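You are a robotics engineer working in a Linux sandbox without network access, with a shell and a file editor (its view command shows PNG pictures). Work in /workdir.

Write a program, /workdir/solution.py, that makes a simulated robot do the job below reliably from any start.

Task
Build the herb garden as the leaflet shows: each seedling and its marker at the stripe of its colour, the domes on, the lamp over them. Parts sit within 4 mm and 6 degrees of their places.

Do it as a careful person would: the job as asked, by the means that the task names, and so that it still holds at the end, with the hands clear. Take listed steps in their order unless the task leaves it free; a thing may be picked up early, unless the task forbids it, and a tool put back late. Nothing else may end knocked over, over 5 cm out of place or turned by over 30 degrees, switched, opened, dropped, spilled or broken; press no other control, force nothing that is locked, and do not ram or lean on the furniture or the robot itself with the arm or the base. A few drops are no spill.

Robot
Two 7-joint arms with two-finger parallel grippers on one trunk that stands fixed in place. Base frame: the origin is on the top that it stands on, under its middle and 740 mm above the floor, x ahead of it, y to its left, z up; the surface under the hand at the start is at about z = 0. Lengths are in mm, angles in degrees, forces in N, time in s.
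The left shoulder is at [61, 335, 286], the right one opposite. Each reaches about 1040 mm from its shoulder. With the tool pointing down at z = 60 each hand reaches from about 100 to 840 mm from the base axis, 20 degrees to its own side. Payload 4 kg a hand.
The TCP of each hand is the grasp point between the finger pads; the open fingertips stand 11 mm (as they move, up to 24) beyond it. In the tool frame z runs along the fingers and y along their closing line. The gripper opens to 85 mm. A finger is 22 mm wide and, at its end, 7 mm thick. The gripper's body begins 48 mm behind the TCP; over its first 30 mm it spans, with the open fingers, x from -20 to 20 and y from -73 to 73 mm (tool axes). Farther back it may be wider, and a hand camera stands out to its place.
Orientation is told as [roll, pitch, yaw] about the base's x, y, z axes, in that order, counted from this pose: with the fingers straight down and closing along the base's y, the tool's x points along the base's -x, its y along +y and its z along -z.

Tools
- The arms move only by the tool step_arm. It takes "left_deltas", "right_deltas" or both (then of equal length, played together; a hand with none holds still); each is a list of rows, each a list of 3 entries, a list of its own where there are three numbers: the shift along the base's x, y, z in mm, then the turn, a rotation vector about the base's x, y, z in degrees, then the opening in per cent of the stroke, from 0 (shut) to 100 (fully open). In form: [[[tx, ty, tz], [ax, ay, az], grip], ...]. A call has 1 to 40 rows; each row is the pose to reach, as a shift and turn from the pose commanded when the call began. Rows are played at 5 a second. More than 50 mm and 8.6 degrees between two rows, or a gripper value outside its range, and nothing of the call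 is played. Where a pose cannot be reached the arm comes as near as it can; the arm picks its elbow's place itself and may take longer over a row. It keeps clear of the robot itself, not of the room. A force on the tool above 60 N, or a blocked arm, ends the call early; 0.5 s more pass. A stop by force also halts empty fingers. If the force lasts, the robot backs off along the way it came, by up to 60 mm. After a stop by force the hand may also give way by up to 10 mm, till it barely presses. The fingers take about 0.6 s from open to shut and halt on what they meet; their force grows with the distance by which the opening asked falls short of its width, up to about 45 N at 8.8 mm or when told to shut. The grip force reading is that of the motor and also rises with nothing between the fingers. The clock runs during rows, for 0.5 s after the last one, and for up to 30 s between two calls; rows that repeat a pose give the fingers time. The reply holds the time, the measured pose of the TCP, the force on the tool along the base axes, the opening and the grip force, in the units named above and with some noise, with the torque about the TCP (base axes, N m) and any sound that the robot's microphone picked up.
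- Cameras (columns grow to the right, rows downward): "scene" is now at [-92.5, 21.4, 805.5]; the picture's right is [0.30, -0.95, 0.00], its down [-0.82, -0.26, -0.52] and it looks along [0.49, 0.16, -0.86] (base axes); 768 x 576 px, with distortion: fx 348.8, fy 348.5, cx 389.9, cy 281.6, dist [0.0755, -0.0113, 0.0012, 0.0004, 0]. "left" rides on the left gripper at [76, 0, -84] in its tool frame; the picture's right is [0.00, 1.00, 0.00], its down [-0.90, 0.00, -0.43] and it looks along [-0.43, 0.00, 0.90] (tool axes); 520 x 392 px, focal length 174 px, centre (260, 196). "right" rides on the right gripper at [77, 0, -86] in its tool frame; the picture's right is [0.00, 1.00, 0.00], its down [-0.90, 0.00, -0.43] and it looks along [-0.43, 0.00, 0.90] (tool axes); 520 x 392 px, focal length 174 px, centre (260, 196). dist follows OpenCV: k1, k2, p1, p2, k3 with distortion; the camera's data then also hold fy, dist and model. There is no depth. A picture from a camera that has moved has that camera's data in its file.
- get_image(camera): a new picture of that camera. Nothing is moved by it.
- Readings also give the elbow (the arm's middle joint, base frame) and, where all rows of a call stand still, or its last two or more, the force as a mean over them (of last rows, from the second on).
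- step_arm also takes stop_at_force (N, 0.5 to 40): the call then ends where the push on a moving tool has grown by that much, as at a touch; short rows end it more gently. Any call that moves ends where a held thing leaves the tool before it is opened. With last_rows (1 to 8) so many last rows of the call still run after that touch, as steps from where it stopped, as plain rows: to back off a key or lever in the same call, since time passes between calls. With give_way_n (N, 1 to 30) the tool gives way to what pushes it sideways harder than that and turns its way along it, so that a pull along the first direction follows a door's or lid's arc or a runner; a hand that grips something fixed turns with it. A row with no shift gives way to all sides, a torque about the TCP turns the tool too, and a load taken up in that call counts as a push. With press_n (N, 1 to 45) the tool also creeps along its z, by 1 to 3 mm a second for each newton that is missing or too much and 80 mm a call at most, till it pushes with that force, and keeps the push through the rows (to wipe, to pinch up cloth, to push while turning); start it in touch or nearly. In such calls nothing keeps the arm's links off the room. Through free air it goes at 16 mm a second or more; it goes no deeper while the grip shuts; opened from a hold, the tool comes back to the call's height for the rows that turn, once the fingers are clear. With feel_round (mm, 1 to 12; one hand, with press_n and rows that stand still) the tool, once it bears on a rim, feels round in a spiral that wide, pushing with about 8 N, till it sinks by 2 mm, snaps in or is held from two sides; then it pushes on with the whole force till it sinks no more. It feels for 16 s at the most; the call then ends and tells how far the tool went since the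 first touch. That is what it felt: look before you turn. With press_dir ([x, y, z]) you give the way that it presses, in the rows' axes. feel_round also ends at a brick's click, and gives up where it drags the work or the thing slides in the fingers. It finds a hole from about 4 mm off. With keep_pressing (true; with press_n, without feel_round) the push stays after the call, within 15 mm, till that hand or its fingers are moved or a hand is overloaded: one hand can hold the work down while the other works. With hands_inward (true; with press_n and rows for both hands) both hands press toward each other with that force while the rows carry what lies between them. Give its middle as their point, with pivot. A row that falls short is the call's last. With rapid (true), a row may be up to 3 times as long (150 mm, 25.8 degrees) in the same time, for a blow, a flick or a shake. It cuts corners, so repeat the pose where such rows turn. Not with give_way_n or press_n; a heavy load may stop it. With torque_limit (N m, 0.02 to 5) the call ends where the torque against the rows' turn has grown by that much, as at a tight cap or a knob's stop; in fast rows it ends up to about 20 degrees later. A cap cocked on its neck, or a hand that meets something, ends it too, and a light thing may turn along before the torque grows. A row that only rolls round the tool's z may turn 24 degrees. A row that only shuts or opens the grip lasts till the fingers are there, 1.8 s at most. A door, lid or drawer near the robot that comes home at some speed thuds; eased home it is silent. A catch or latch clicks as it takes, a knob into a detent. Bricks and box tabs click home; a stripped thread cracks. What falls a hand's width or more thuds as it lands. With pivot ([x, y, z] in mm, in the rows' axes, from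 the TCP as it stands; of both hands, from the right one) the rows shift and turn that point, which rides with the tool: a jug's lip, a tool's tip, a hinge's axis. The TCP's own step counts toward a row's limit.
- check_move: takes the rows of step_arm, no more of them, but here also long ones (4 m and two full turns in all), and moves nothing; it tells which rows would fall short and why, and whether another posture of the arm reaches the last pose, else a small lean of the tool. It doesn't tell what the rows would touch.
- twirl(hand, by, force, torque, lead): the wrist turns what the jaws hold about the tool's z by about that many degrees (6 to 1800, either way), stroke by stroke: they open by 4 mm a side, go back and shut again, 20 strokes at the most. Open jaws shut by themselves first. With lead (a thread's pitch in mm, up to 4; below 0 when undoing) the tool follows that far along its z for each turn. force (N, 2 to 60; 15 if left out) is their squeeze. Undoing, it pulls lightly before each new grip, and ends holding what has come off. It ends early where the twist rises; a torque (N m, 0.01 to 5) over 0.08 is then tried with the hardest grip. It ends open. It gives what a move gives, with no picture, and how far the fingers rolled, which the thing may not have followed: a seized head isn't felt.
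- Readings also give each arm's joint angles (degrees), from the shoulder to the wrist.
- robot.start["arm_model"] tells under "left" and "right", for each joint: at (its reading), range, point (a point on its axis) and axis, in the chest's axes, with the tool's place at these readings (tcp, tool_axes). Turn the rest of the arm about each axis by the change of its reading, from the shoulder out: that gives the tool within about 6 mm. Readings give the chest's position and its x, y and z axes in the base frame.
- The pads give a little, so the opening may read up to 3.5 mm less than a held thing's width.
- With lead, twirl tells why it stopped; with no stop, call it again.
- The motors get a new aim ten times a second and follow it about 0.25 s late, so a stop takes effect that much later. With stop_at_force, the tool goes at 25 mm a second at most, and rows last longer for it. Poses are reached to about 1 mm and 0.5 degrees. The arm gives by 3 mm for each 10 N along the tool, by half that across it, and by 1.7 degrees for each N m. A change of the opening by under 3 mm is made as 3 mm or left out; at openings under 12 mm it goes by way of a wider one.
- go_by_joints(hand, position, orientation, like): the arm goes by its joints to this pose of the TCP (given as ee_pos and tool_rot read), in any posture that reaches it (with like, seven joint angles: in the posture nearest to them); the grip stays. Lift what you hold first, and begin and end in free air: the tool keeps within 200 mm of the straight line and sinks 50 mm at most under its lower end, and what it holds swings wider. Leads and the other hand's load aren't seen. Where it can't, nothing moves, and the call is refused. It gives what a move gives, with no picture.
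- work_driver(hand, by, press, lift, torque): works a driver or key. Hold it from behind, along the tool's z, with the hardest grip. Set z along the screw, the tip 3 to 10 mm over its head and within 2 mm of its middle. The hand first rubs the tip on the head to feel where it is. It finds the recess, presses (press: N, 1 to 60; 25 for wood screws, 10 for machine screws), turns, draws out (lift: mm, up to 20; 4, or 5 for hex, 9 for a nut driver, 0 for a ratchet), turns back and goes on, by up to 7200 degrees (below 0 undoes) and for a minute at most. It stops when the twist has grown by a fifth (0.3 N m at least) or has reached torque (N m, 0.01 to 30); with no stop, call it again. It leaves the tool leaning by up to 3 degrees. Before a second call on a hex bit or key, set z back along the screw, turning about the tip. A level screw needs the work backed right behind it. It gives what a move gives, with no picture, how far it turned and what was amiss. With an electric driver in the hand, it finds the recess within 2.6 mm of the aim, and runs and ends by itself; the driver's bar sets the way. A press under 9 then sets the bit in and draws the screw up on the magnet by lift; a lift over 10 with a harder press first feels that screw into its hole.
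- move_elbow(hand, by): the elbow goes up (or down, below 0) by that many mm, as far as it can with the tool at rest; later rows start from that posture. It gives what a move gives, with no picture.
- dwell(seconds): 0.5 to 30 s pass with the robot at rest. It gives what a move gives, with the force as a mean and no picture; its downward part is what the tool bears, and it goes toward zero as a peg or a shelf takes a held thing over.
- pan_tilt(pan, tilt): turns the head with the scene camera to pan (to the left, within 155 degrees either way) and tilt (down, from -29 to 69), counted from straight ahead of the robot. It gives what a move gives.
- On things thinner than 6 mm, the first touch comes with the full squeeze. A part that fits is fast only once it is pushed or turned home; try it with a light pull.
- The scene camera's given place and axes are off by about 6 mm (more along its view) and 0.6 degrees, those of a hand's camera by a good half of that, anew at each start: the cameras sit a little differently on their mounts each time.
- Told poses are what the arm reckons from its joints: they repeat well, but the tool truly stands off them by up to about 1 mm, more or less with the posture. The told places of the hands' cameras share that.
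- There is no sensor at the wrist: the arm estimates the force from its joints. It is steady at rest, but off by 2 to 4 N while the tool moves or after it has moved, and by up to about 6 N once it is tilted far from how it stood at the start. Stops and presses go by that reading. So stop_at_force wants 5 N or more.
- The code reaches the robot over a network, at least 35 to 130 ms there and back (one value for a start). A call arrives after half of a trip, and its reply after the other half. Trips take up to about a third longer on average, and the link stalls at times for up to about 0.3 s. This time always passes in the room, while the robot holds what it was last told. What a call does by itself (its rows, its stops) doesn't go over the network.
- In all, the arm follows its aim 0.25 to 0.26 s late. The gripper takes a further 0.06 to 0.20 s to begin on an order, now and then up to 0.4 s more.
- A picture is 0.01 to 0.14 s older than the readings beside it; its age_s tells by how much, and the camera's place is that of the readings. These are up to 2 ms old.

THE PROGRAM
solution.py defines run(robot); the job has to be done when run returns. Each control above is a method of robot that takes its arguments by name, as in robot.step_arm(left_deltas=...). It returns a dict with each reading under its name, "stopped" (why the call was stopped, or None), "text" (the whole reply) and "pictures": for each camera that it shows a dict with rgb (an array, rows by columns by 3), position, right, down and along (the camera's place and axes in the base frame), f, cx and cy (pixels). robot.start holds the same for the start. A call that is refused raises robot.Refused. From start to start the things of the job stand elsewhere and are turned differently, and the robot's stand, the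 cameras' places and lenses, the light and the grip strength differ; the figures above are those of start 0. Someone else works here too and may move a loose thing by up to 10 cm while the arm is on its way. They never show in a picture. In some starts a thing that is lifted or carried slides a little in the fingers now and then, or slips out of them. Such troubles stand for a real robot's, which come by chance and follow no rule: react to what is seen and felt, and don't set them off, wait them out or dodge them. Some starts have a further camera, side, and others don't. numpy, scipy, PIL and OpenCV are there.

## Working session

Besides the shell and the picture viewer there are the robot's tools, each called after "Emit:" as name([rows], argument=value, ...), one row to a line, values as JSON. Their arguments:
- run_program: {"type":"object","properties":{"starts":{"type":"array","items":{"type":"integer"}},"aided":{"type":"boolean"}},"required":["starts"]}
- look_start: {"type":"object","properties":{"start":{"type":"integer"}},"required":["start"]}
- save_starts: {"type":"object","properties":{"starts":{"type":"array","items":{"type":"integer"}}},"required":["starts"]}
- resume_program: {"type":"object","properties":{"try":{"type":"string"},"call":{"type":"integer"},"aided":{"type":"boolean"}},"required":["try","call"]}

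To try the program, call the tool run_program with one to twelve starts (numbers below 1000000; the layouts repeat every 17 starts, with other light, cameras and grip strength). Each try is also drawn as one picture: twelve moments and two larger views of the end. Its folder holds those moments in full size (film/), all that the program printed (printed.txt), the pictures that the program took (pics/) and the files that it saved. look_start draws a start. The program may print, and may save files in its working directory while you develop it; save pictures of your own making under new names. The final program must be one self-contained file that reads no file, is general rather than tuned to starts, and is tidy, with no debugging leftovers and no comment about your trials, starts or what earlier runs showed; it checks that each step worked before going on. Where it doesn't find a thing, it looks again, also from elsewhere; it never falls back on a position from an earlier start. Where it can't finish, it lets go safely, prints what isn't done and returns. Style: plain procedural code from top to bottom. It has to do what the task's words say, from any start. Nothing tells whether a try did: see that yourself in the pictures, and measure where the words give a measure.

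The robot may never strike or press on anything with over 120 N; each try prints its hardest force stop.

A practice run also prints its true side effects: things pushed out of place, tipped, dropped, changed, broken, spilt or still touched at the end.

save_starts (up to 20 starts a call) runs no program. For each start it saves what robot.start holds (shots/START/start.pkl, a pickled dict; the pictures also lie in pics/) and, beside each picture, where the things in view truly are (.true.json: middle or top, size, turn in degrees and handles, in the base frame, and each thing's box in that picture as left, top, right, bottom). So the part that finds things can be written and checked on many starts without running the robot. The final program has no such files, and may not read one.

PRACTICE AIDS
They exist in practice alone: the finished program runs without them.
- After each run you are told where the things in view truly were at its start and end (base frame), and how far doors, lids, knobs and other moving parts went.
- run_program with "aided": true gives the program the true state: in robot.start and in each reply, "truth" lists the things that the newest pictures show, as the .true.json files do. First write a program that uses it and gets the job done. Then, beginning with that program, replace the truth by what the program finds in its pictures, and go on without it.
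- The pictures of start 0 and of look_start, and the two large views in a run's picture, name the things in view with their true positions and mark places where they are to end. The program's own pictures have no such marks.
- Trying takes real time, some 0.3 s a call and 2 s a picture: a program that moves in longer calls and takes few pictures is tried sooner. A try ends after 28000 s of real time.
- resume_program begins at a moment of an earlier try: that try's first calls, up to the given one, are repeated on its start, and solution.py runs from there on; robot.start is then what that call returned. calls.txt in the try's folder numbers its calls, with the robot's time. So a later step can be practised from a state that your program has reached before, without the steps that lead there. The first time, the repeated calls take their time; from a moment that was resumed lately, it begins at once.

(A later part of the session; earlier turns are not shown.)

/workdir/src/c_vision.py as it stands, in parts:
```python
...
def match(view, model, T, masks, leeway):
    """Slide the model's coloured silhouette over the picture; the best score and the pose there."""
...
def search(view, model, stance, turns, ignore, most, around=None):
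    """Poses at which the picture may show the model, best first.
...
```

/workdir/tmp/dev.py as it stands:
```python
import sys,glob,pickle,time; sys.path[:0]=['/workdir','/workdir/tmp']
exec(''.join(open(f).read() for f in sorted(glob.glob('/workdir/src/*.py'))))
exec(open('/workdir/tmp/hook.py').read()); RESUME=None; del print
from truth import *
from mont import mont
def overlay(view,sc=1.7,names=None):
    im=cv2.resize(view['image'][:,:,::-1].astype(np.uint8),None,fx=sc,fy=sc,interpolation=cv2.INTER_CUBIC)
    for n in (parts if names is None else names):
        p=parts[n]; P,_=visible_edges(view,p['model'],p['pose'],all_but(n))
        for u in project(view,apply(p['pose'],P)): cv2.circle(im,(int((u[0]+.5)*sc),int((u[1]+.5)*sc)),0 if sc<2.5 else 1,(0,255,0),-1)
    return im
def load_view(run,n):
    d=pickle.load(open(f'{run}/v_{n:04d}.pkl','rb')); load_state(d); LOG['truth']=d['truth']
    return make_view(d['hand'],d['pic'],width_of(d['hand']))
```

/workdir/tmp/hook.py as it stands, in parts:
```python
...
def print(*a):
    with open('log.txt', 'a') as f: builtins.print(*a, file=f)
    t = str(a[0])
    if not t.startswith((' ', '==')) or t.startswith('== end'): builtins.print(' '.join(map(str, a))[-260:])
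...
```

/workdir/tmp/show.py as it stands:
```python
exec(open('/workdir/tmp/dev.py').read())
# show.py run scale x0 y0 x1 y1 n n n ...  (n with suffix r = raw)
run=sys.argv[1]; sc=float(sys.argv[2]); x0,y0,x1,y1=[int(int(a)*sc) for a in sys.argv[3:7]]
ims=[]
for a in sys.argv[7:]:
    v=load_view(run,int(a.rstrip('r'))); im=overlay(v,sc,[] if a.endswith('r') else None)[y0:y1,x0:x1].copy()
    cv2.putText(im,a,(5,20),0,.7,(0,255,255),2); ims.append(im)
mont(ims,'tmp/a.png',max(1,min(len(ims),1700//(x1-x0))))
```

```bash
cd /workdir; cat > tmp/t41.py <<'EOF'
import glob,re,collections,numpy as np
rows=collections.defaultdict(list); low=collections.Counter()
for run in sorted(glob.glob('runs/02[1-7]_*')+glob.glob('runs/03*')):
    try: L=open(run+'/log.txt').read().split('\n')
    except: continue
    cur=None; seq=[]; out=[]
    for l in L:
        m=re.match(r'== (.*) call',l)
        if m:
            if cur and cur.startswith('dome') and seq: out.append('%.1f/%.1f-%.1f'%(seq[0][0],max(f for w,f in seq),min(f for w,f in seq)))
            cur=m[1]; seq=[]
        m=re.search(r' w([\d.]+) f([\d.-]+) ',l)
        if m:
            w,f=float(m[1]),float(m[2]); 
            if f<2.5: low[(cur or '').startswith('dome') and 45<w<60, round(f*4)/4]+=1
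            if f>0.6 and 45<w<60: seq.append((w,f))
    print(run[5:],out)
print(sorted(low.items()))
EOF
python3 tmp/t41.py
```

```text
021_start46 ['55.1/4.2-3.4', '55.1/4.9-3.7', '54.4/3.2-1.8']
021_start47 ['55.1/6.7-5.9', '55.1/7.6-6.7', '54.8/8.8-7.7']
021_start48 ['54.8/6.7-5.7', '54.0/7.5-5.9', '54.8/6.4-5.7']
021_start49 ['54.9/3.9-3.0', '54.3/3.1-2.4', '54.9/4.3-2.8']
021_start50 []
021_start51 []
021_start52 ['55.2/4.8-3.6', '54.7/5.2-3.8', '55.7/5.2-4.4']
021_start53 ['55.1/4.7-3.9', '54.7/4.5-3.8', '54.4/2.7-2.1']
021_start54 ['55.7/4.3-3.6', '55.7/5.3-4.3', '54.1/2.6-2.0']
021_start55 ['54.4/5.2-4.4', '55.3/7.0-5.7', '54.4/3.5-2.4']
021_start56 ['54.9/7.6-6.9', '55.6/4.7-3.9', '55.2/5.8-5.0']
021_start57 ['54.9/5.3-4.4', '54.9/7.4-6.2', '54.3/6.5-5.7']
022_start47 ['55.1/6.4-5.7', '54.4/5.4-4.0', '54.8/6.7-5.9']
022_start50 []
022_start51 ['55.2/4.4-3.8', '55.2/6.3-4.7', '55.2/6.7-5.4']
022_start53 ['54.7/3.7-2.4', '55.8/5.0-3.9', '55.1/4.6-3.2']
022_start58 ['54.7/6.8-5.8', '54.7/4.4-3.5', '55.2/5.4-4.0']
022_start59 ['55.0/5.0-4.2', '54.7/5.0-4.2', '55.0/5.0-4.0']
022_start60 ['55.2/7.0-5.9', '54.0/3.7-0.7', '55.2/6.3-5.3']
022_start61 ['55.1/5.9-5.0', '54.7/4.9-4.2', '55.1/6.3-4.4']
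022_start62 []
022_start63 ['54.0/3.6-3.3']
022_start65 ['54.8/5.8-5.2', '51.6/19.5-5.7', '54.5/3.2-2.7']
022_start66 []
023_start103 []
023_start104 ['54.5/4.4-2.5', '54.5/5.0-1.6', '55.2/6.5-5.7']
023_start106 []
023_start108 []
023_start110 []
023_start111 []
023_start112 ['54.4/6.1-2.8']
023_start114 []
024_start119 ['54.4/5.4-2.9', '54.8/5.2-4.3', '54.8/5.5-5.0']
024_start120 ['54.7/5.4-4.3', '55.6/6.4-1.8', '54.7/8.3-6.1']
024_start121 []
024_start122 ['55.2/5.1-4.3', '54.1/2.4-1.9', '55.2/6.0-3.9']
024_start124 ['55.4/7.4-6.5', '55.8/5.8-4.6', '55.4/6.7-2.3']
024_start128 ['54.8/7.3-6.2', '54.8/4.9-3.2', '54.4/3.6-2.6']
024_start130 ['55.2/6.8-5.7', '55.2/5.0-4.2', '54.9/4.1-3.2']
024_start133 ['54.2/5.0-3.9', '51.5/23.8-2.0', '54.9/4.6-3.8']
025_start137 []
025_start140 []
025_start142 []
025_start144 []
026_start137 ['55.3/7.3-4.9', '54.0/4.8-3.9', '54.4/4.0-2.6']
026_start140 ['54.4/5.2-4.0', '55.1/6.1-5.7', '54.7/6.2-5.0']
026_start142 ['54.8/5.0-3.4', '54.0/2.9-1.8', '55.5/5.7-4.4']
026_start144 ['55.2/6.0-5.1', '54.3/3.5-2.7', '55.2/7.4-5.4']
027_start136 ['54.8/5.2-4.5', '54.4/2.9-2.6', '55.1/7.3-3.6']
027_start138 ['55.2/6.3-5.5', '55.2/7.4-1.7', '55.2/5.0-4.4']
027_start141 ['55.2/5.1-4.4', '54.8/3.8-2.4', '55.6/4.2-3.3']
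027_start143 ['54.5/5.2-4.5', '54.8/5.2-4.3', '55.2/6.5-5.7']
027_start145 ['55.2/7.6-6.5', '54.4/3.2-2.4', '54.7/6.8-5.2']
027_start147 ['55.2/5.2-2.4', '54.4/2.7-1.4', '54.8/3.0-2.3']
027_start150 ['55.2/6.4-5.7', '55.2/7.3-6.4', '54.8/6.0-5.1']
027_start151 ['54.8/4.1-3.4', '55.2/6.2-4.4', '55.2/4.2-3.6']
030_start200 ['55.3/6.3-5.8', '55.3/6.8-5.4', '55.3/5.0-3.9']
030_start201 ['54.5/2.8-1.8', '54.8/6.3-5.6', '55.2/6.5-5.8']
030_start202 ['51.7/27.3-4.8', '55.3/7.3-6.4', '55.3/7.4-6.3']
030_start203 ['55.5/5.5-4.5', '54.7/3.2-2.2', '55.1/3.8-3.1']
030_start204 []
030_start205 ['55.3/7.5-6.6', '54.7/8.3-7.1', '55.3/7.8-7.0']
030_start206 ['54.3/2.8-1.5', '54.9/7.9-7.2', '54.3/6.5-1.2']
030_start207 ['54.7/4.4-2.9', '55.2/6.8-6.0', '54.5/5.5-5.0']
030_start208 ['54.0/3.3-2.1', '54.3/4.4-3.6', '54.0/3.8-2.6']
030_start209 ['54.7/6.2-5.3', '54.7/3.1-1.8', '55.2/6.6-5.2']
030_start210 ['54.7/6.7-5.9', '54.7/4.0-3.3', '55.1/6.0-5.0']
030_start215 ['55.2/4.2-3.3', '55.7/5.2-4.2', '54.8/3.7-2.8']
[((False, 0.0), 10971), ((False, 0.25), 717), ((False, 0.5), 7), ((False, 0.75), 7), ((False, 1.0), 1), ((False, 1.5), 1), ((False, 1.75), 1), ((False, 2.0), 1), ((False, 2.25), 1), ((True, 0.0), 32), ((True, 0.25), 2), ((True, 0.75), 1), ((True, 1.25), 3), ((True, 1.5), 4), ((True, 1.75), 8), ((True, 2.0), 25), ((True, 2.25), 29), ((True, 2.5), 18)]
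```

```bash
cd /workdir; for r in 206:"dome 3" 201:"pot 1" 200:float; do grep -B6 -A3 "^${r#*:}: it has slipped" runs/030_start${r%%:*}/log.txt | cut -c1-200; echo; done; grep -B12 -A3 "^dome 1: the fingers did not" runs/030_start202/log.txt | cut -c1-170
```

```text
    aside from [112. 174. 180.]
  #422 step r t711 n6 [221.7, 174.0, 195.4] [0.1, 0.0, 3.8] F[-0.3, -0.8, 0.0] w54.3 f1.9 q[47, 43, -48, 78, 32, 73, 88] 
  #423 picture right
    held dome 3 [0.9, 0.91, 0.96] d[1.2, -0.1, 0.0, 0.1, 0.4, -0.0]
    rec deck sp0.8 m0.98 s0.98 n165 d[-0.2, 0.1, 0.6, 0.0, 0.0, -0.1]
  #424 step r t713 n6 [111.9, 174.2, 180.6] [0.0, -0.1, 3.8] F[1.0, -0.3, 1.6] w54.3 f1.2 q[58, 42, -47, 84, 32, 68, 74] 
dome 3: it has slipped out of the fingers
  #425 step r t716 n6 [111.0, 174.1, 240.1] [0.0, -0.1, 3.9] F[1.3, -0.4, 1.9] w54.3 f2.1 q[58, 38, -49, 78, 29, 77, 77] 
  #426 step r t718 n5 [138.3, 173.6, 227.8] [0.1, 14.9, -0.1] F[0.4, -0.7, 1.9] w85.3 f0.2 q[46, 44, -53, 76, 19, 75, 86] 
  #427 picture right

  #114 picture left
    rec pot 1 sp0.8 m0.81 s0.75 n176 d[0.1, -0.1, -0.2, 0.0, -0.0, 0.0]
    rec pot 1 sp3.0 m0.81 s0.75 n176 d[0.1, -0.1, -0.2, 0.0, -0.1, 0.0]
  #115 step l t221 n2 [79.5, -183.9, 66.4] [0.0, -15.1, -145.7] F[0.8, -0.3, 1.5] w63.2 f0.1 q[82, 40, 4, 100, -28, 37, -92] 
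  #116 step l t223 n2 [79.5, -183.9, 66.8] [0.0, -15.1, -145.7] F[0.6, 0.2, 3.8] w44.5 f18.5 q[82, 40, 4, 99, -28, 37, -92] 
  #117 step l t225 n6 [79.5, -183.3, 126.1] [-0.1, -14.8, -145.6] F[-0.6, -1.5, -0.2] w40.5 f0.1 q[84, 35, 6, 97, -24, 46, -96] stopped in row 6 (left hand): the held thing left the tool; the commande
pot 1: it has slipped out of the fingers
  #118 step l t227 n6 [78.9, -183.6, 185.9] [0.0, -14.8, -145.7] F[0.4, 0.5, -0.4] w40.5 f0.0 q[85, 30, 8, 92, -22, 54, -100] 
  #119 step l t228 n4 [136.2, -134.3, 213.7] [-0.1, -15.0, -140.0] F[-0.5, 0.9, 0.0] w85.2 f0.1 q[79, 23, 10, 98, -22, 56, -98] 
  #120 picture left

    rec float sp0.8 m0.75 s0.75 n98 d[0.2, -0.2, 0.0, 0.0, -0.0, -0.0]
    rec float sp3.0 m0.75 s0.75 n98 d[0.2, -0.2, 0.1, 0.0, -0.0, -0.0]
  #63 step l t147 n2 [610.5, 475.9, 86.8] [0.1, -14.9, 51.1] F[2.4, -2.0, -2.1] w22.8 f0.0 q[2, 42, 18, 92, -4, 36, 143] 
  #64 step l t148 n2 [610.4, 475.9, 86.7] [0.1, -14.9, 50.6] F[0.7, -0.7, -2.2] w6.6 f25.0 q[1, 42, 18, 92, -4, 36, 143] 
  #65 step l t150 n6 [610.0, 475.9, 146.6] [0.1, -14.8, 50.6] F[0.7, -1.4, -2.4] w6.6 f24.1 q[2, 37, 20, 89, -3, 44, 144] 
  #66 step l t153 n8 [593.4, 303.6, 189.5] [0.0, -15.0, 32.6] F[0.5, 0.2, -1.0] w0.0 f19.9 q[18, 29, 15, 93, 3, 47, 140] stopped in row 8 (left hand): the held thing left the tool; the commanded pose 
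float: it has slipped out of the fingers
  #67 step l t155 n6 [593.1, 304.2, 250.0] [-0.1, -14.9, 32.6] F[0.5, -2.5, -1.3] w0.0 f20.1 q[18, 25, 14, 87, 4, 56, 140] 
  #68 step l t158 n11 [455.8, 346.0, 250.2] [-0.1, -11.9, 92.3] F[1.4, -0.9, -2.8] w84.7 f0.1 q[28, 17, 28, 100, 5, 65, 84] 
  #69 step l t161 n11 [421.3, 305.6, 250.0] [0.0, -7.0, 173.7] F[-0.4, -1.6, -1.9] w84.7 f0.0 q[35, 18, 42, 100, -11, 73, 16] 

    rec dome 1 sp3.0 m0.62 s0.42 n59 d[0.3, -0.2, -0.6, 0.0, 0.0, -0.0]
    rec dome 2 sp0.8 m0.96 s0.96 n77 d[-0.3, -0.8, -0.5, 0.0, 0.0, -0.0]
    rec dome 3 sp0.8 m0.91 s0.91 n58 d[-0.6, -0.8, -0.2, 0.0, 0.0, -0.0]
  #299 step l t504 n1 [513.6, -77.3, 144.5] [0.1, 0.0, 129.3] F[-1.1, 0.0, -0.3] w72.8 f0.0 q[43, 48, 2, 62, -2, 69, 10] 
  #300 step l t508 n20 [512.8, -76.8, 45.2] [0.1, 0.0, 129.3] F[0.2, -0.8, 1.1] w72.8 f0.1 q[43, 55, 3, 68, -3, 57, 11] 
  #301 picture left
    rec dome 1 sp0.8 m0.78 s0.74 n77 d[-0.4, 0.9, -0.8, -0.0, 0.0, -0.0]
    rec dome 1 sp3.0 m0.82 s0.81 n77 d[-0.6, 1.1, -1.1, -0.0, 0.0, -0.0]
  #302 step l t509 n2 [512.7, -75.7, 40.8] [0.1, 0.0, 129.3] F[-1.0, -0.9, 0.5] w72.8 f0.0 q[43, 55, 3, 68, -3, 56, 11] 
  #303 step l t511 n2 [512.6, -75.9, 40.2] [0.1, 0.1, 129.3] F[-0.9, 0.0, 1.0] w55.3 f0.1 q[43, 55, 3, 68, -3, 56, 11] stopped in row 2 (left hand): the held thing left t
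  #304 step l t512 n1 [512.9, -76.0, 41.3] [0.1, 0.1, 129.3] F[-2.0, 0.0, 2.2] w51.7 f27.3 q[43, 55, 3, 68, -3, 56, 11] 
  #305 step l t513 n2 [513.0, -75.9, 39.9] [0.1, 0.1, 129.3] F[-2.3, 0.6, 1.7] w72.4 f0.1 q[43, 55, 3, 68, -3, 56, 11] 
dome 1: the fingers did not get hold of it
  #306 step l t515 n6 [513.1, -75.9, 100.5] [0.1, 0.2, 129.3] F[0.3, 0.1, 0.9] w72.4 f0.0 q[43, 51, 3, 66, -2, 63, 10] 
  #307 step l t517 n6 [525.0, -98.1, 226.9] [-0.2, -0.2, 120.1] F[-0.5, 0.7, 1.3] w85.1 f0.0 q[43, 49, 1, 45, 0, 86, 17] 
  #308 picture left
```

```bash
cd /workdir; python3 tmp/show.py runs/030_start204 1.6 0 0 520 300 326r 331r 333 2>&1 | tail -1;  python3 tmp/show.py runs/030_start204 1.6 0 0 520 300 326r 331r 334 334r 2>&1 | tail -1; awk '/^== dome 3 call/{f=1} f' runs/030_start206/log.txt | grep -v "step.*\] $" | cut -c1-150 | sed -n 22,80p
```

```text
FileNotFoundError: [Errno 2] No such file or directory: 'runs/030_start204/v_0333.pkl'
    rec dome 3 sp2.0 m0.57 s0.57 n59 d[0.5, 0.5, 0.3, -0.8, 1.1, 0.0]
  #441 picture left
    rec dome 3 sp2.0 m0.75 s0.75 n65 d[2.6, -2.1, -1.1, 3.5, 2.6, 0.0]
  #445 picture left
  #448 move l t764 n0 [117.0, 603.0, 339.8] [-0.2, 7.8, -81.4] F[-1.0, 0.7, 0.2] w85.3 f0.1 q[-22, -15, 40, 110, 15, 75, -40] 
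  #454 picture right
    rec dome 3 sp2.0 m0.40 s0.40 n66 d[-2.9, -1.3, 1.6, -0.4, -2.6, 0.0]
  #456 go_b r t780 n0 [117.3, 66.2, 280.1] [0.4, -15.0, -120.3] F[0.4, -0.8, 0.1] w85.3 f0.0 q[77, 25, -2, 82, -4, 88, -18] 
  #462 picture left
  #465 picture left
    rec dome 3 sp2.0 m0.90 s0.90 n52 d[2.3, -1.9, -2.9, 2.1, 2.0, 0.0]
  #468 picture left
  #471 picture left
    rec dome 3 sp2.0 m0.83 s0.83 n59 d[3.6, 0.2, -1.4, 1.3, 1.1, -0.0]
  #475 picture left
    rec dome 3 sp2.0 m0.00 s0.00 n0 d[0.0, 0.0, 0.0, 0.0, 0.0, 0.0]
  #478 picture left
    rec dome 3 sp2.0 m0.00 s0.00 n0 d[0.0, 0.0, 0.0, 0.0, 0.0, 0.0]
  #482 picture right
    rec dome 3 sp2.0 m0.00 s0.00 n0 d[0.0, 0.0, 0.0, 0.0, 0.0, 0.0]
  #485 picture right
    grasp dome 3 no pinch
    grasp dome 3 DRAG left [-16, 318, 80, 1, 45, 0] by [55.0, 0.0, 0.0] lean 45 0.2s
  #488 move r t850 n0 [310.2, -474.6, 340.3] [0.1, 0.1, -150.1] F[-0.6, -1.3, 1.0] w85.3 f0.0 q[-2, -4, 26, 104, 2, 80, 58] 
  #497 go_b l t869 n0 [209.1, 298.9, 280.1] [-0.1, -44.9, 165.2] F[-1.5, -0.4, 0.3] w85.3 f0.0 q[13, 17, 0, 110, 1, 98, 1] 
  #499 picture left
    rec dome 3 sp2.0 m0.80 s0.80 n65 d[4.4, -4.4, -0.8, 4.2, 2.9, 0.0]
  #501 picture left
  #503 picture left
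    rec dome 3 sp2.0 m0.57 s0.57 n43 d[1.2, 1.1, -3.3, 0.9, 1.0, -0.0]
  #506 picture left
    rec dome 3 sp2.0 m0.65 s0.65 n64 d[2.4, -1.9, -1.0, 3.0, 1.7, 0.0]
  #510 picture left
  #513 picture left
    rec dome 3 sp2.0 m0.00 s0.00 n0 d[0.0, 0.0, 0.0, 0.0, 0.0, 0.0]
  #516 picture left
  #518 picture left
    rec dome 3 sp2.0 m0.00 s0.75 n12 d[1.6, -3.9, -1.1, 0.9, 0.6, 0.0]
  #521 picture left
    grasp dome 3 no pinch
    grasp dome 3 DRAG None 3.0s
dome 3: no hand can take it to its place
  #524 picture left
    rec dome 3 sp2.0 m0.54 s0.54 n60 d[0.7, 0.7, 1.5, -2.1, 1.5, -0.0]
  #527 picture left
    rec dome 3 sp2.0 m0.77 s0.77 n50 d[1.1, -0.5, -0.3, 1.3, -1.0, 0.0]
    grasp dome 3 c8 right [84, 507, 103, 100, 0, 0] at [0, 0, 42] w57+16 0.3s
  #534 picture right
    rec deck sp0.8 m0.96 s0.96 n193 d[0.3, 0.3, 0.4, 0.0, 0.0, 0.1]
    rec dome 3 sp0.8 m0.70 s0.70 n66 d[0.8, -0.0, 0.0, -0.0, -0.0, 0.0]
    rec deck sp0.8 m0.97 s0.97 n191 d[0.0, 0.0, 0.4, 0.0, 0.0, 0.0]
  #537 picture right
    rec deck sp0.8 m0.89 s0.89 n102 d[-0.2, -0.1, 0.5, 0.0, 0.0, -0.0]
    rec deck sp3.0 m0.74 s0.74 n122 d[-0.2, -0.1, 0.6, 0.0, -0.0, -0.0]
    rec dome 3 sp0.8 m0.54 s0.54 n77 d[0.2, -0.1, 0.3, -0.1, 0.3, 0.0]
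  #542 picture right
    held dome 3 [0.45, 0.69, 0.85] d[-4.4, 0.1, -5.7, 0.1, 8.1, -0.0] SLID
    rec deck sp0.8 m0.97 s0.97 n105 d[0.1, -0.3, 0.2, 0.0, 0.0, -0.1]
    aside from [112. 174. 180.]
```

View /workdir/tmp/a.png

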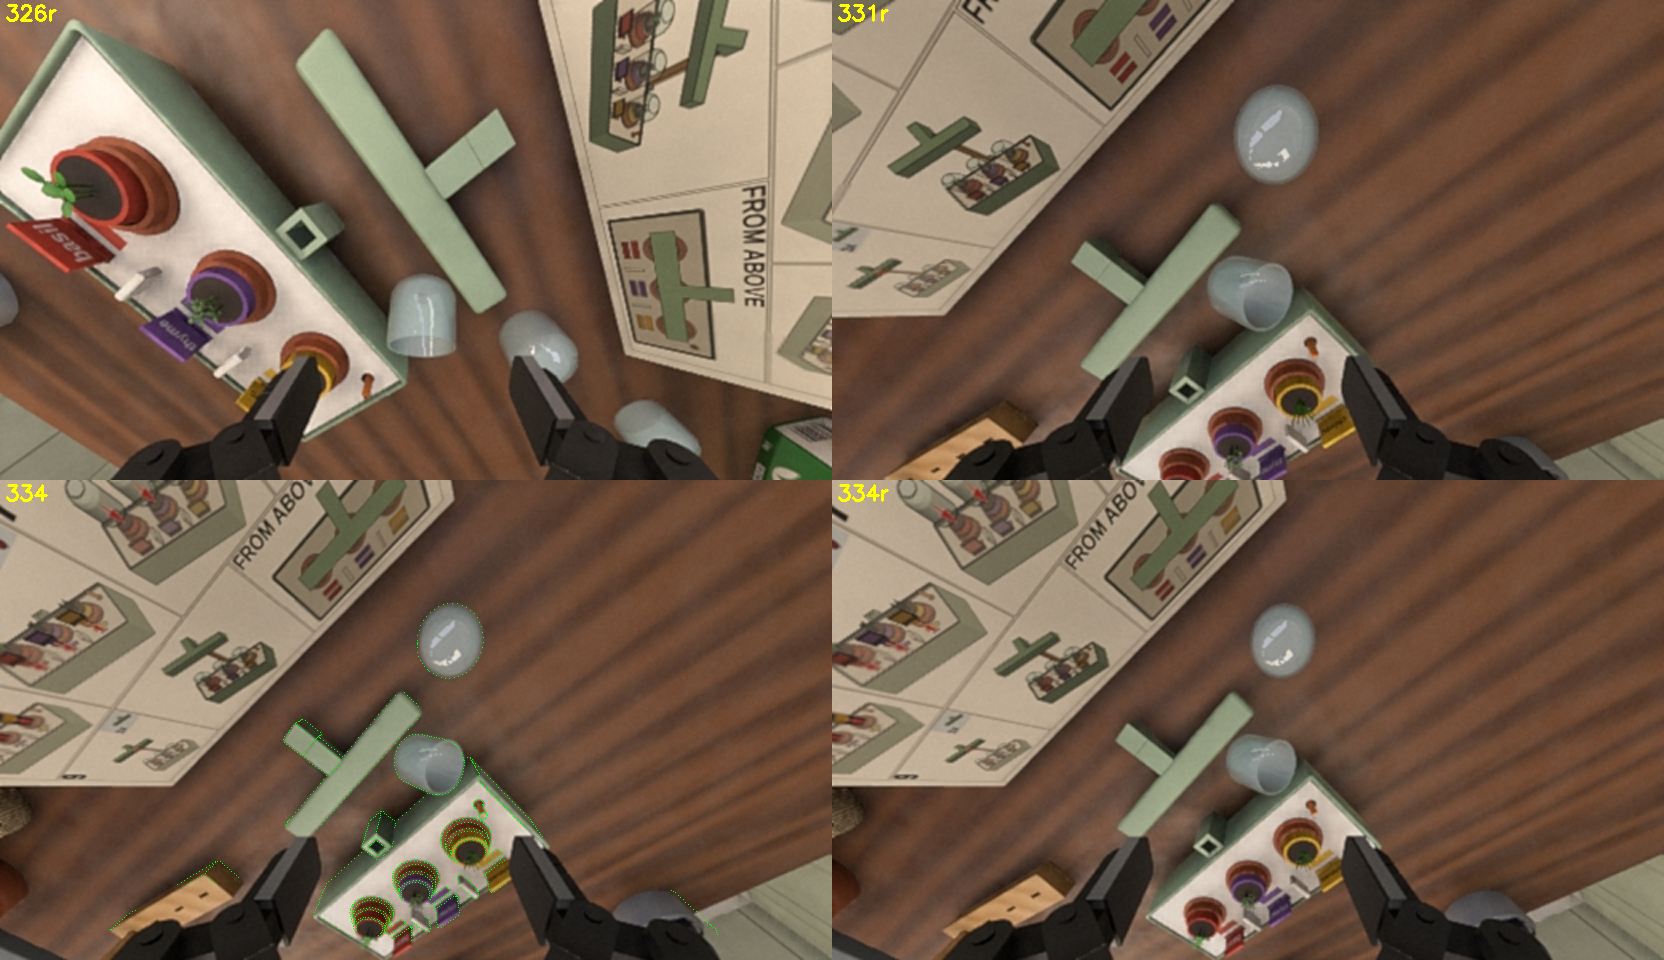

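```bash
cd /workdir; wc -l src/*.py; cat src/d_motion.py
```

```text
    85 src/a_frames.py
   226 src/b_models.py
   538 src/c_vision.py
   265 src/d_motion.py
   109 src/e_survey.py
   918 src/f_job.py
  2141 total


# ---------------------------------------------------------------- where the parts are

def relocate(name, T):
    """Give a part a new pose; whatever sits on it goes along."""
    change = T @ inverse(parts[name]["pose"])
    for other, part in parts.items():
        if part["on"] == name:
            relocate(other, change @ part["pose"])
    parts[name]["pose"] = T


def root(name):
    """The lowest part of the stack that a part belongs to."""
    return root(parts[name]["on"]) if parts[name]["on"] in parts else name


def load(hand):
    return next((name for name, part in parts.items() if part["on"] == hand), None)


def held(hand):
    """The pose of a hand's load in its tool frame."""
    return inverse(state["tool"][hand]) @ parts[load(hand)]["pose"]


# ---------------------------------------------------------------- room round the arms

def partner(hand):
    return HANDS[1 - HANDS.index(hand)]


def room(points, names):
    """How far each point is from the table, the walls, the clutter and those of these parts that rest."""
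    distance = np.minimum(points[:, 2], clutter_distance(points))
    x, y, z = np.ascontiguousarray(points.T)
    for part in (parts[name] for name in names if parts[name]["on"] not in HANDS):
        corners = apply(part["pose"], corners_of(part["model"]))
        low, high = corners.min(0) - 45, corners.max(0) + 45
        close = np.flatnonzero((x > low[0]) & (x < high[0]) & (y > low[1]) & (y < high[1]) & (z < high[2]))
        local = apply(inverse(part["pose"]), points[close])
        for piece in solids(part["model"]) if len(close) else ():
            gaps = (piece["planes"][:, :3] @ local.T + piece["planes"][:, 3:]).max(0)
            distance[close] = np.minimum(distance[close], gaps)
    return np.minimum(distance, -off_table(points, walls=True))


def arm_points(hand, T):
    """Points along the upper arm, the forearm and the hand, ending at the camera."""
    joints = [SHOULDER[hand], *posture(hand, T)[1:], T[..., :3, 3] - 30 * T[..., :3, 2]]
    links = [a + share * (b - a) for a, b in zip(joints, joints[1:]) for share in (0.25, 0.5, 0.75, 1.)]
    return np.stack(links + [T[..., :3, :] @ [60., 0., -110., 1.]], -2)


@functools.cache
def hand_points(width):
    """Points on the hand in the tool frame, and the room that each of them needs."""
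    pads, links = finger_spans(width)
    groups = [(skin(pads, 8), 0.), (skin(links, 14), 3.), (skin(HAND_BODY, 20), 9.)]
    return np.vstack([np.c_[points, np.full(len(points), need)] for points, need in groups])


def margins(hand, poses, width, cargo=(), obstacles=parts, other=None):
    """For each tool pose, the room to spare at many points of the hand, its cargo and the arm.

    other: the pose of the other tool, if that is not at rest.
    """
    other = state["rest"][partner(hand)] if other is None else other
    points = np.vstack([hand_points(width), np.pad(np.reshape(cargo, (-1, 3)), ((0, 0), (0, 1)))])
    spare = room(np.vstack([apply(T, points[:, :3]) for T in poses]), obstacles).reshape(len(poses), -1) - points[:, 3]
    arms, shoulder = arm_points(hand, np.array(poses))[:, 3:].reshape(-1, 3), SHOULDER[partner(hand)]
    rival = np.vstack([arm_points(partner(hand), other), shoulder, shoulder - [0., 0., 100.]])
    around = np.minimum(clutter_distance(arms), -off_table(arms, walls=True)).reshape(len(poses), -1)[:, :7] - 65
    apart = np.minimum(norm(arms[:, None] - rival).min(1) - 140, norm(arms[:, :2]) - 85).reshape(len(poses), -1)
    return np.hstack([spare, around, apart])


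def choose_rest(hand):
    """Give an arm the free resting pose that lies farthest out on its own side."""
    for azimuth in range(50, -1, -5):
        state["rest"][hand] = from_polar(hand, [SIDE[hand] * azimuth, 290., 340., SIDE[hand] * -60., 0., 0.])
        if margins(hand, [state["rest"][hand]], STROKE).min() > 10:
            return


def cargo_points(name):
    """Points on the edges of a part, in its own frame."""
    return np.vstack([piece["corners"] if piece["edges"] is None else piece["edges"][:, :3]
                      for piece in parts[name]["model"]])


# ---------------------------------------------------------------- moving

RADII = ((0, 999), (300, 400), (480, 999), (0, 240))    # bounds on the wrist's radius round the shoulder


def take_readings(reply):
    """Note where the tools are. The aim, from which rows count, is drawn toward the measured pose."""
    state["reply"] = reply
    for hand in HANDS:
        T = pose(*reply[hand + "_ee_pos"], *reply[hand + "_tool_rot"][::-1]) @ TOLD_DOWN
        if load(hand):
            relocate(load(hand), T @ held(hand))
        error = difference(state["aim"].get(hand, T), T)
        state["tool"][hand], state["aim"][hand] = T, displaced(T, -0.7 * error * (norm(error) < 2.))


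def width_of(hand):
    return state["reply"][hand + "_grip_width"]


def holds(hand):
    return state["reply"][hand + "_gripper_force"] > 1.3 and width_of(hand) > 1.5


def mark_lost(name):
    parts[name].update(on=None, lost=True)


def follow(hand, poses, **options):
    """Lead the tool through these poses; returns why it was stopped, if it was."""
    while poses:
        steps = [difference(state["aim"][hand], T).tolist() for T in poses[:40]]
        rows, done = [[step[:3], step[3:], state["grip"][hand]] for step in steps], len(steps)
        state["aim"][hand] = poses[done - 1]
        take_readings(state["robot"].step_arm(**{hand + "_deltas": rows}, **options))
        stopped = state["reply"]["stopped"]
        if load(hand) and not holds(hand):
            mark_lost(load(hand))
            raise RuntimeError("it has slipped out of the fingers")
        if stopped and "left the tool" not in stopped:
            return stopped
        if stopped:     # the fingers still hold what they should
            done = 1 + np.argmin([norm(difference(state["tool"][hand], T)) for T in poses[:done]])
        poses = poses[done:]
    return None


def spaced(path, step, turn):
    """Poses along a path from 0 to 1, at most step and turn apart."""
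    fine = [path(u) for u in np.linspace(0., 1., 9)]
    gaps = np.array([difference(A, B) for A, B in zip(fine, fine[1:])])
    count = int(8 * max(norm(gaps[:, :3]).max() / step, norm(gaps[:, 3:]).max() / turn)) + 1
    return [path(k / count) for k in range(1, count + 1)]


def line(A, B, step):
    return spaced(lambda u: displaced(A, u * difference(A, B)), step, min(step, 7.))


def slide(hand, goal, step=30., **options):
    return follow(hand, line(state["aim"][hand], goal, step), **options)


def creep(hand, goal, step=5., force=10.):
    """Go straight to a pose slowly, stopping at a touch."""
    return slide(hand, goal, step, stop_at_force=force)


def set_grip(hand, width):
    state["grip"][hand] = float(np.clip(100 * width / STROKE, 0., 100.))
    follow(hand, [state["aim"][hand]] * 2)


def routes(hand, start, goal, width=STROKE, cargo=(), obstacles=parts, other=None):
    """Free ways between two poses, each roomier than the last: up, round the shoulder and down."""
    given = margins(hand, [start, goal], width, cargo, obstacles, other).min(0) - 3
    a, b, most = to_polar(hand, start), to_polar(hand, goal), 0.
    for height, radii in itertools.product(np.arange(max(a[2], b[2]), 520., 35.), RADII):
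        reach = np.sqrt(715 ** 2 - (height + 24) ** 2)
        vias = [np.r_[p[0], min(np.clip(p[1], *radii), reach), height, p[3:]] for p in (a, b)]
        poses = []
        for p, q in zip([a] + vias, vias + [b]):
            if norm(q - p) > 0.5:
                poses += spaced(lambda u: from_polar(hand, p + u * (q - p)), 36. if len(cargo) else 44., 7.5)
                poses.append(poses[-1])
        poses = poses[:-1] or [goal]
        if strain(hand, np.array(poses)).max() < 100 + strain(hand, start):
            spare = margins(hand, poses, width, cargo, obstacles, other).min(0)
            tightest = spare[spare < given].min(initial=20.)
            if tightest > most + 2:
                most = tightest
                yield poses
            if most >= 18:
                return


def cargo_of(hand):
    """Points on a hand's load in its tool frame."""
    return apply(held(hand), cargo_points(load(hand))) if load(hand) else ()


def way_to(hand, goal):
    """The best route of a hand as it now stands, with its load; None if there is none."""
    width = width_of(hand) if load(hand) else state["grip"][hand] * STROKE / 100
    other = state["tool"][partner(hand)]
    return [None, *routes(hand, state["tool"][hand], goal, width, cargo_of(hand), parts, other)][-1]


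def go_by_joints(hand, goal):
    orientation = Rotation.from_matrix((goal @ TOLD_DOWN)[:3, :3]).as_euler("xyz", degrees=True)
    take_readings(state["robot"].go_by_joints(hand=hand, position=goal[:3, 3].tolist(),
                                              orientation=orientation.tolist(), like=posture(hand, goal)[0].tolist()))


def elbow_astray(hand, inward, outward):
    """Whether the elbow has wandered from the top of its circle by more than this."""
    drift = np.array(state["reply"][hand + "_elbow"]) - posture(hand, state["tool"][hand])[1]
    return norm(drift) > inward or drift[1] * SIDE[hand] > outward


def retrace(hand, poses):
    """Go back along a route from its pose that lies nearest to the tool."""
    reached = np.argmin([norm(difference(state["tool"][hand], T)) for T in poses])
    follow(hand, line(state["aim"][hand], poses[reached], 20.) + poses[:reached][::-1])


def go(hand, goal):
    """Follow a free route in short stretches, so that the elbow cannot swing out toward a wall unnoticed."""
    if elbow_astray(hand, 100., 45.) and not load(hand) and rests(partner(hand)):
        high = raised(state["tool"][hand], max(0., 280. - state["tool"][hand][2, 3]))
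        if strain(hand, high) < 100 and margins(hand, [high], STROKE).min() > 40:
            slide(hand, high, 44.)
            go_by_joints(hand, high)
    poses = way_to(hand, goal)
    if poses is None and goal is not state["rest"][hand]:
        retire(hand)
        poses = way_to(hand, goal)
    if poses is None:
        raise RuntimeError(f"no free way for the {hand} hand")
    start = state["aim"][hand]
    for stretch in np.array_split(poses, 1 + len(poses) // 11):
        stopped = follow(hand, list(stretch))
        if stopped or norm(difference(state["tool"][hand], stretch[-1])[:3]) > 10:
            retrace(hand, [start] + poses)
            raise RuntimeError(f"the {hand} hand did not arrive: {stopped or 'it is held up'}")
        if elbow_astray(hand, 170., 70.):
            take_readings(state["robot"].move_elbow(hand=hand, by=150.))


def rests(hand):
    return norm(difference(state["tool"][hand], state["rest"][hand])) < 15


def retire(hand):
    if not rests(hand):
        go(hand, state["rest"][hand])


def travel(hand, goal):
    """Take a hand through free air to a pose, once the other one is at rest."""
    retire(partner(hand))
    go(hand, goal)


def snapshot(hand):
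    """Take a picture. Where the tool is told to be from its camera is averaged over all pictures."""
    picture = state["robot"].get_image(camera=hand)["pictures"][hand]
    state["offsets"][hand].append(inverse(told_camera(picture)) @ state["tool"][hand])
    last = state["offsets"][hand][-1]
    state["tool_in_camera"][hand] = displaced(last, np.median([difference(last, T) for T in state["offsets"][hand]], 0))
    view = make_view(hand, picture, width_of(hand))
    carve(view)
    return view
```

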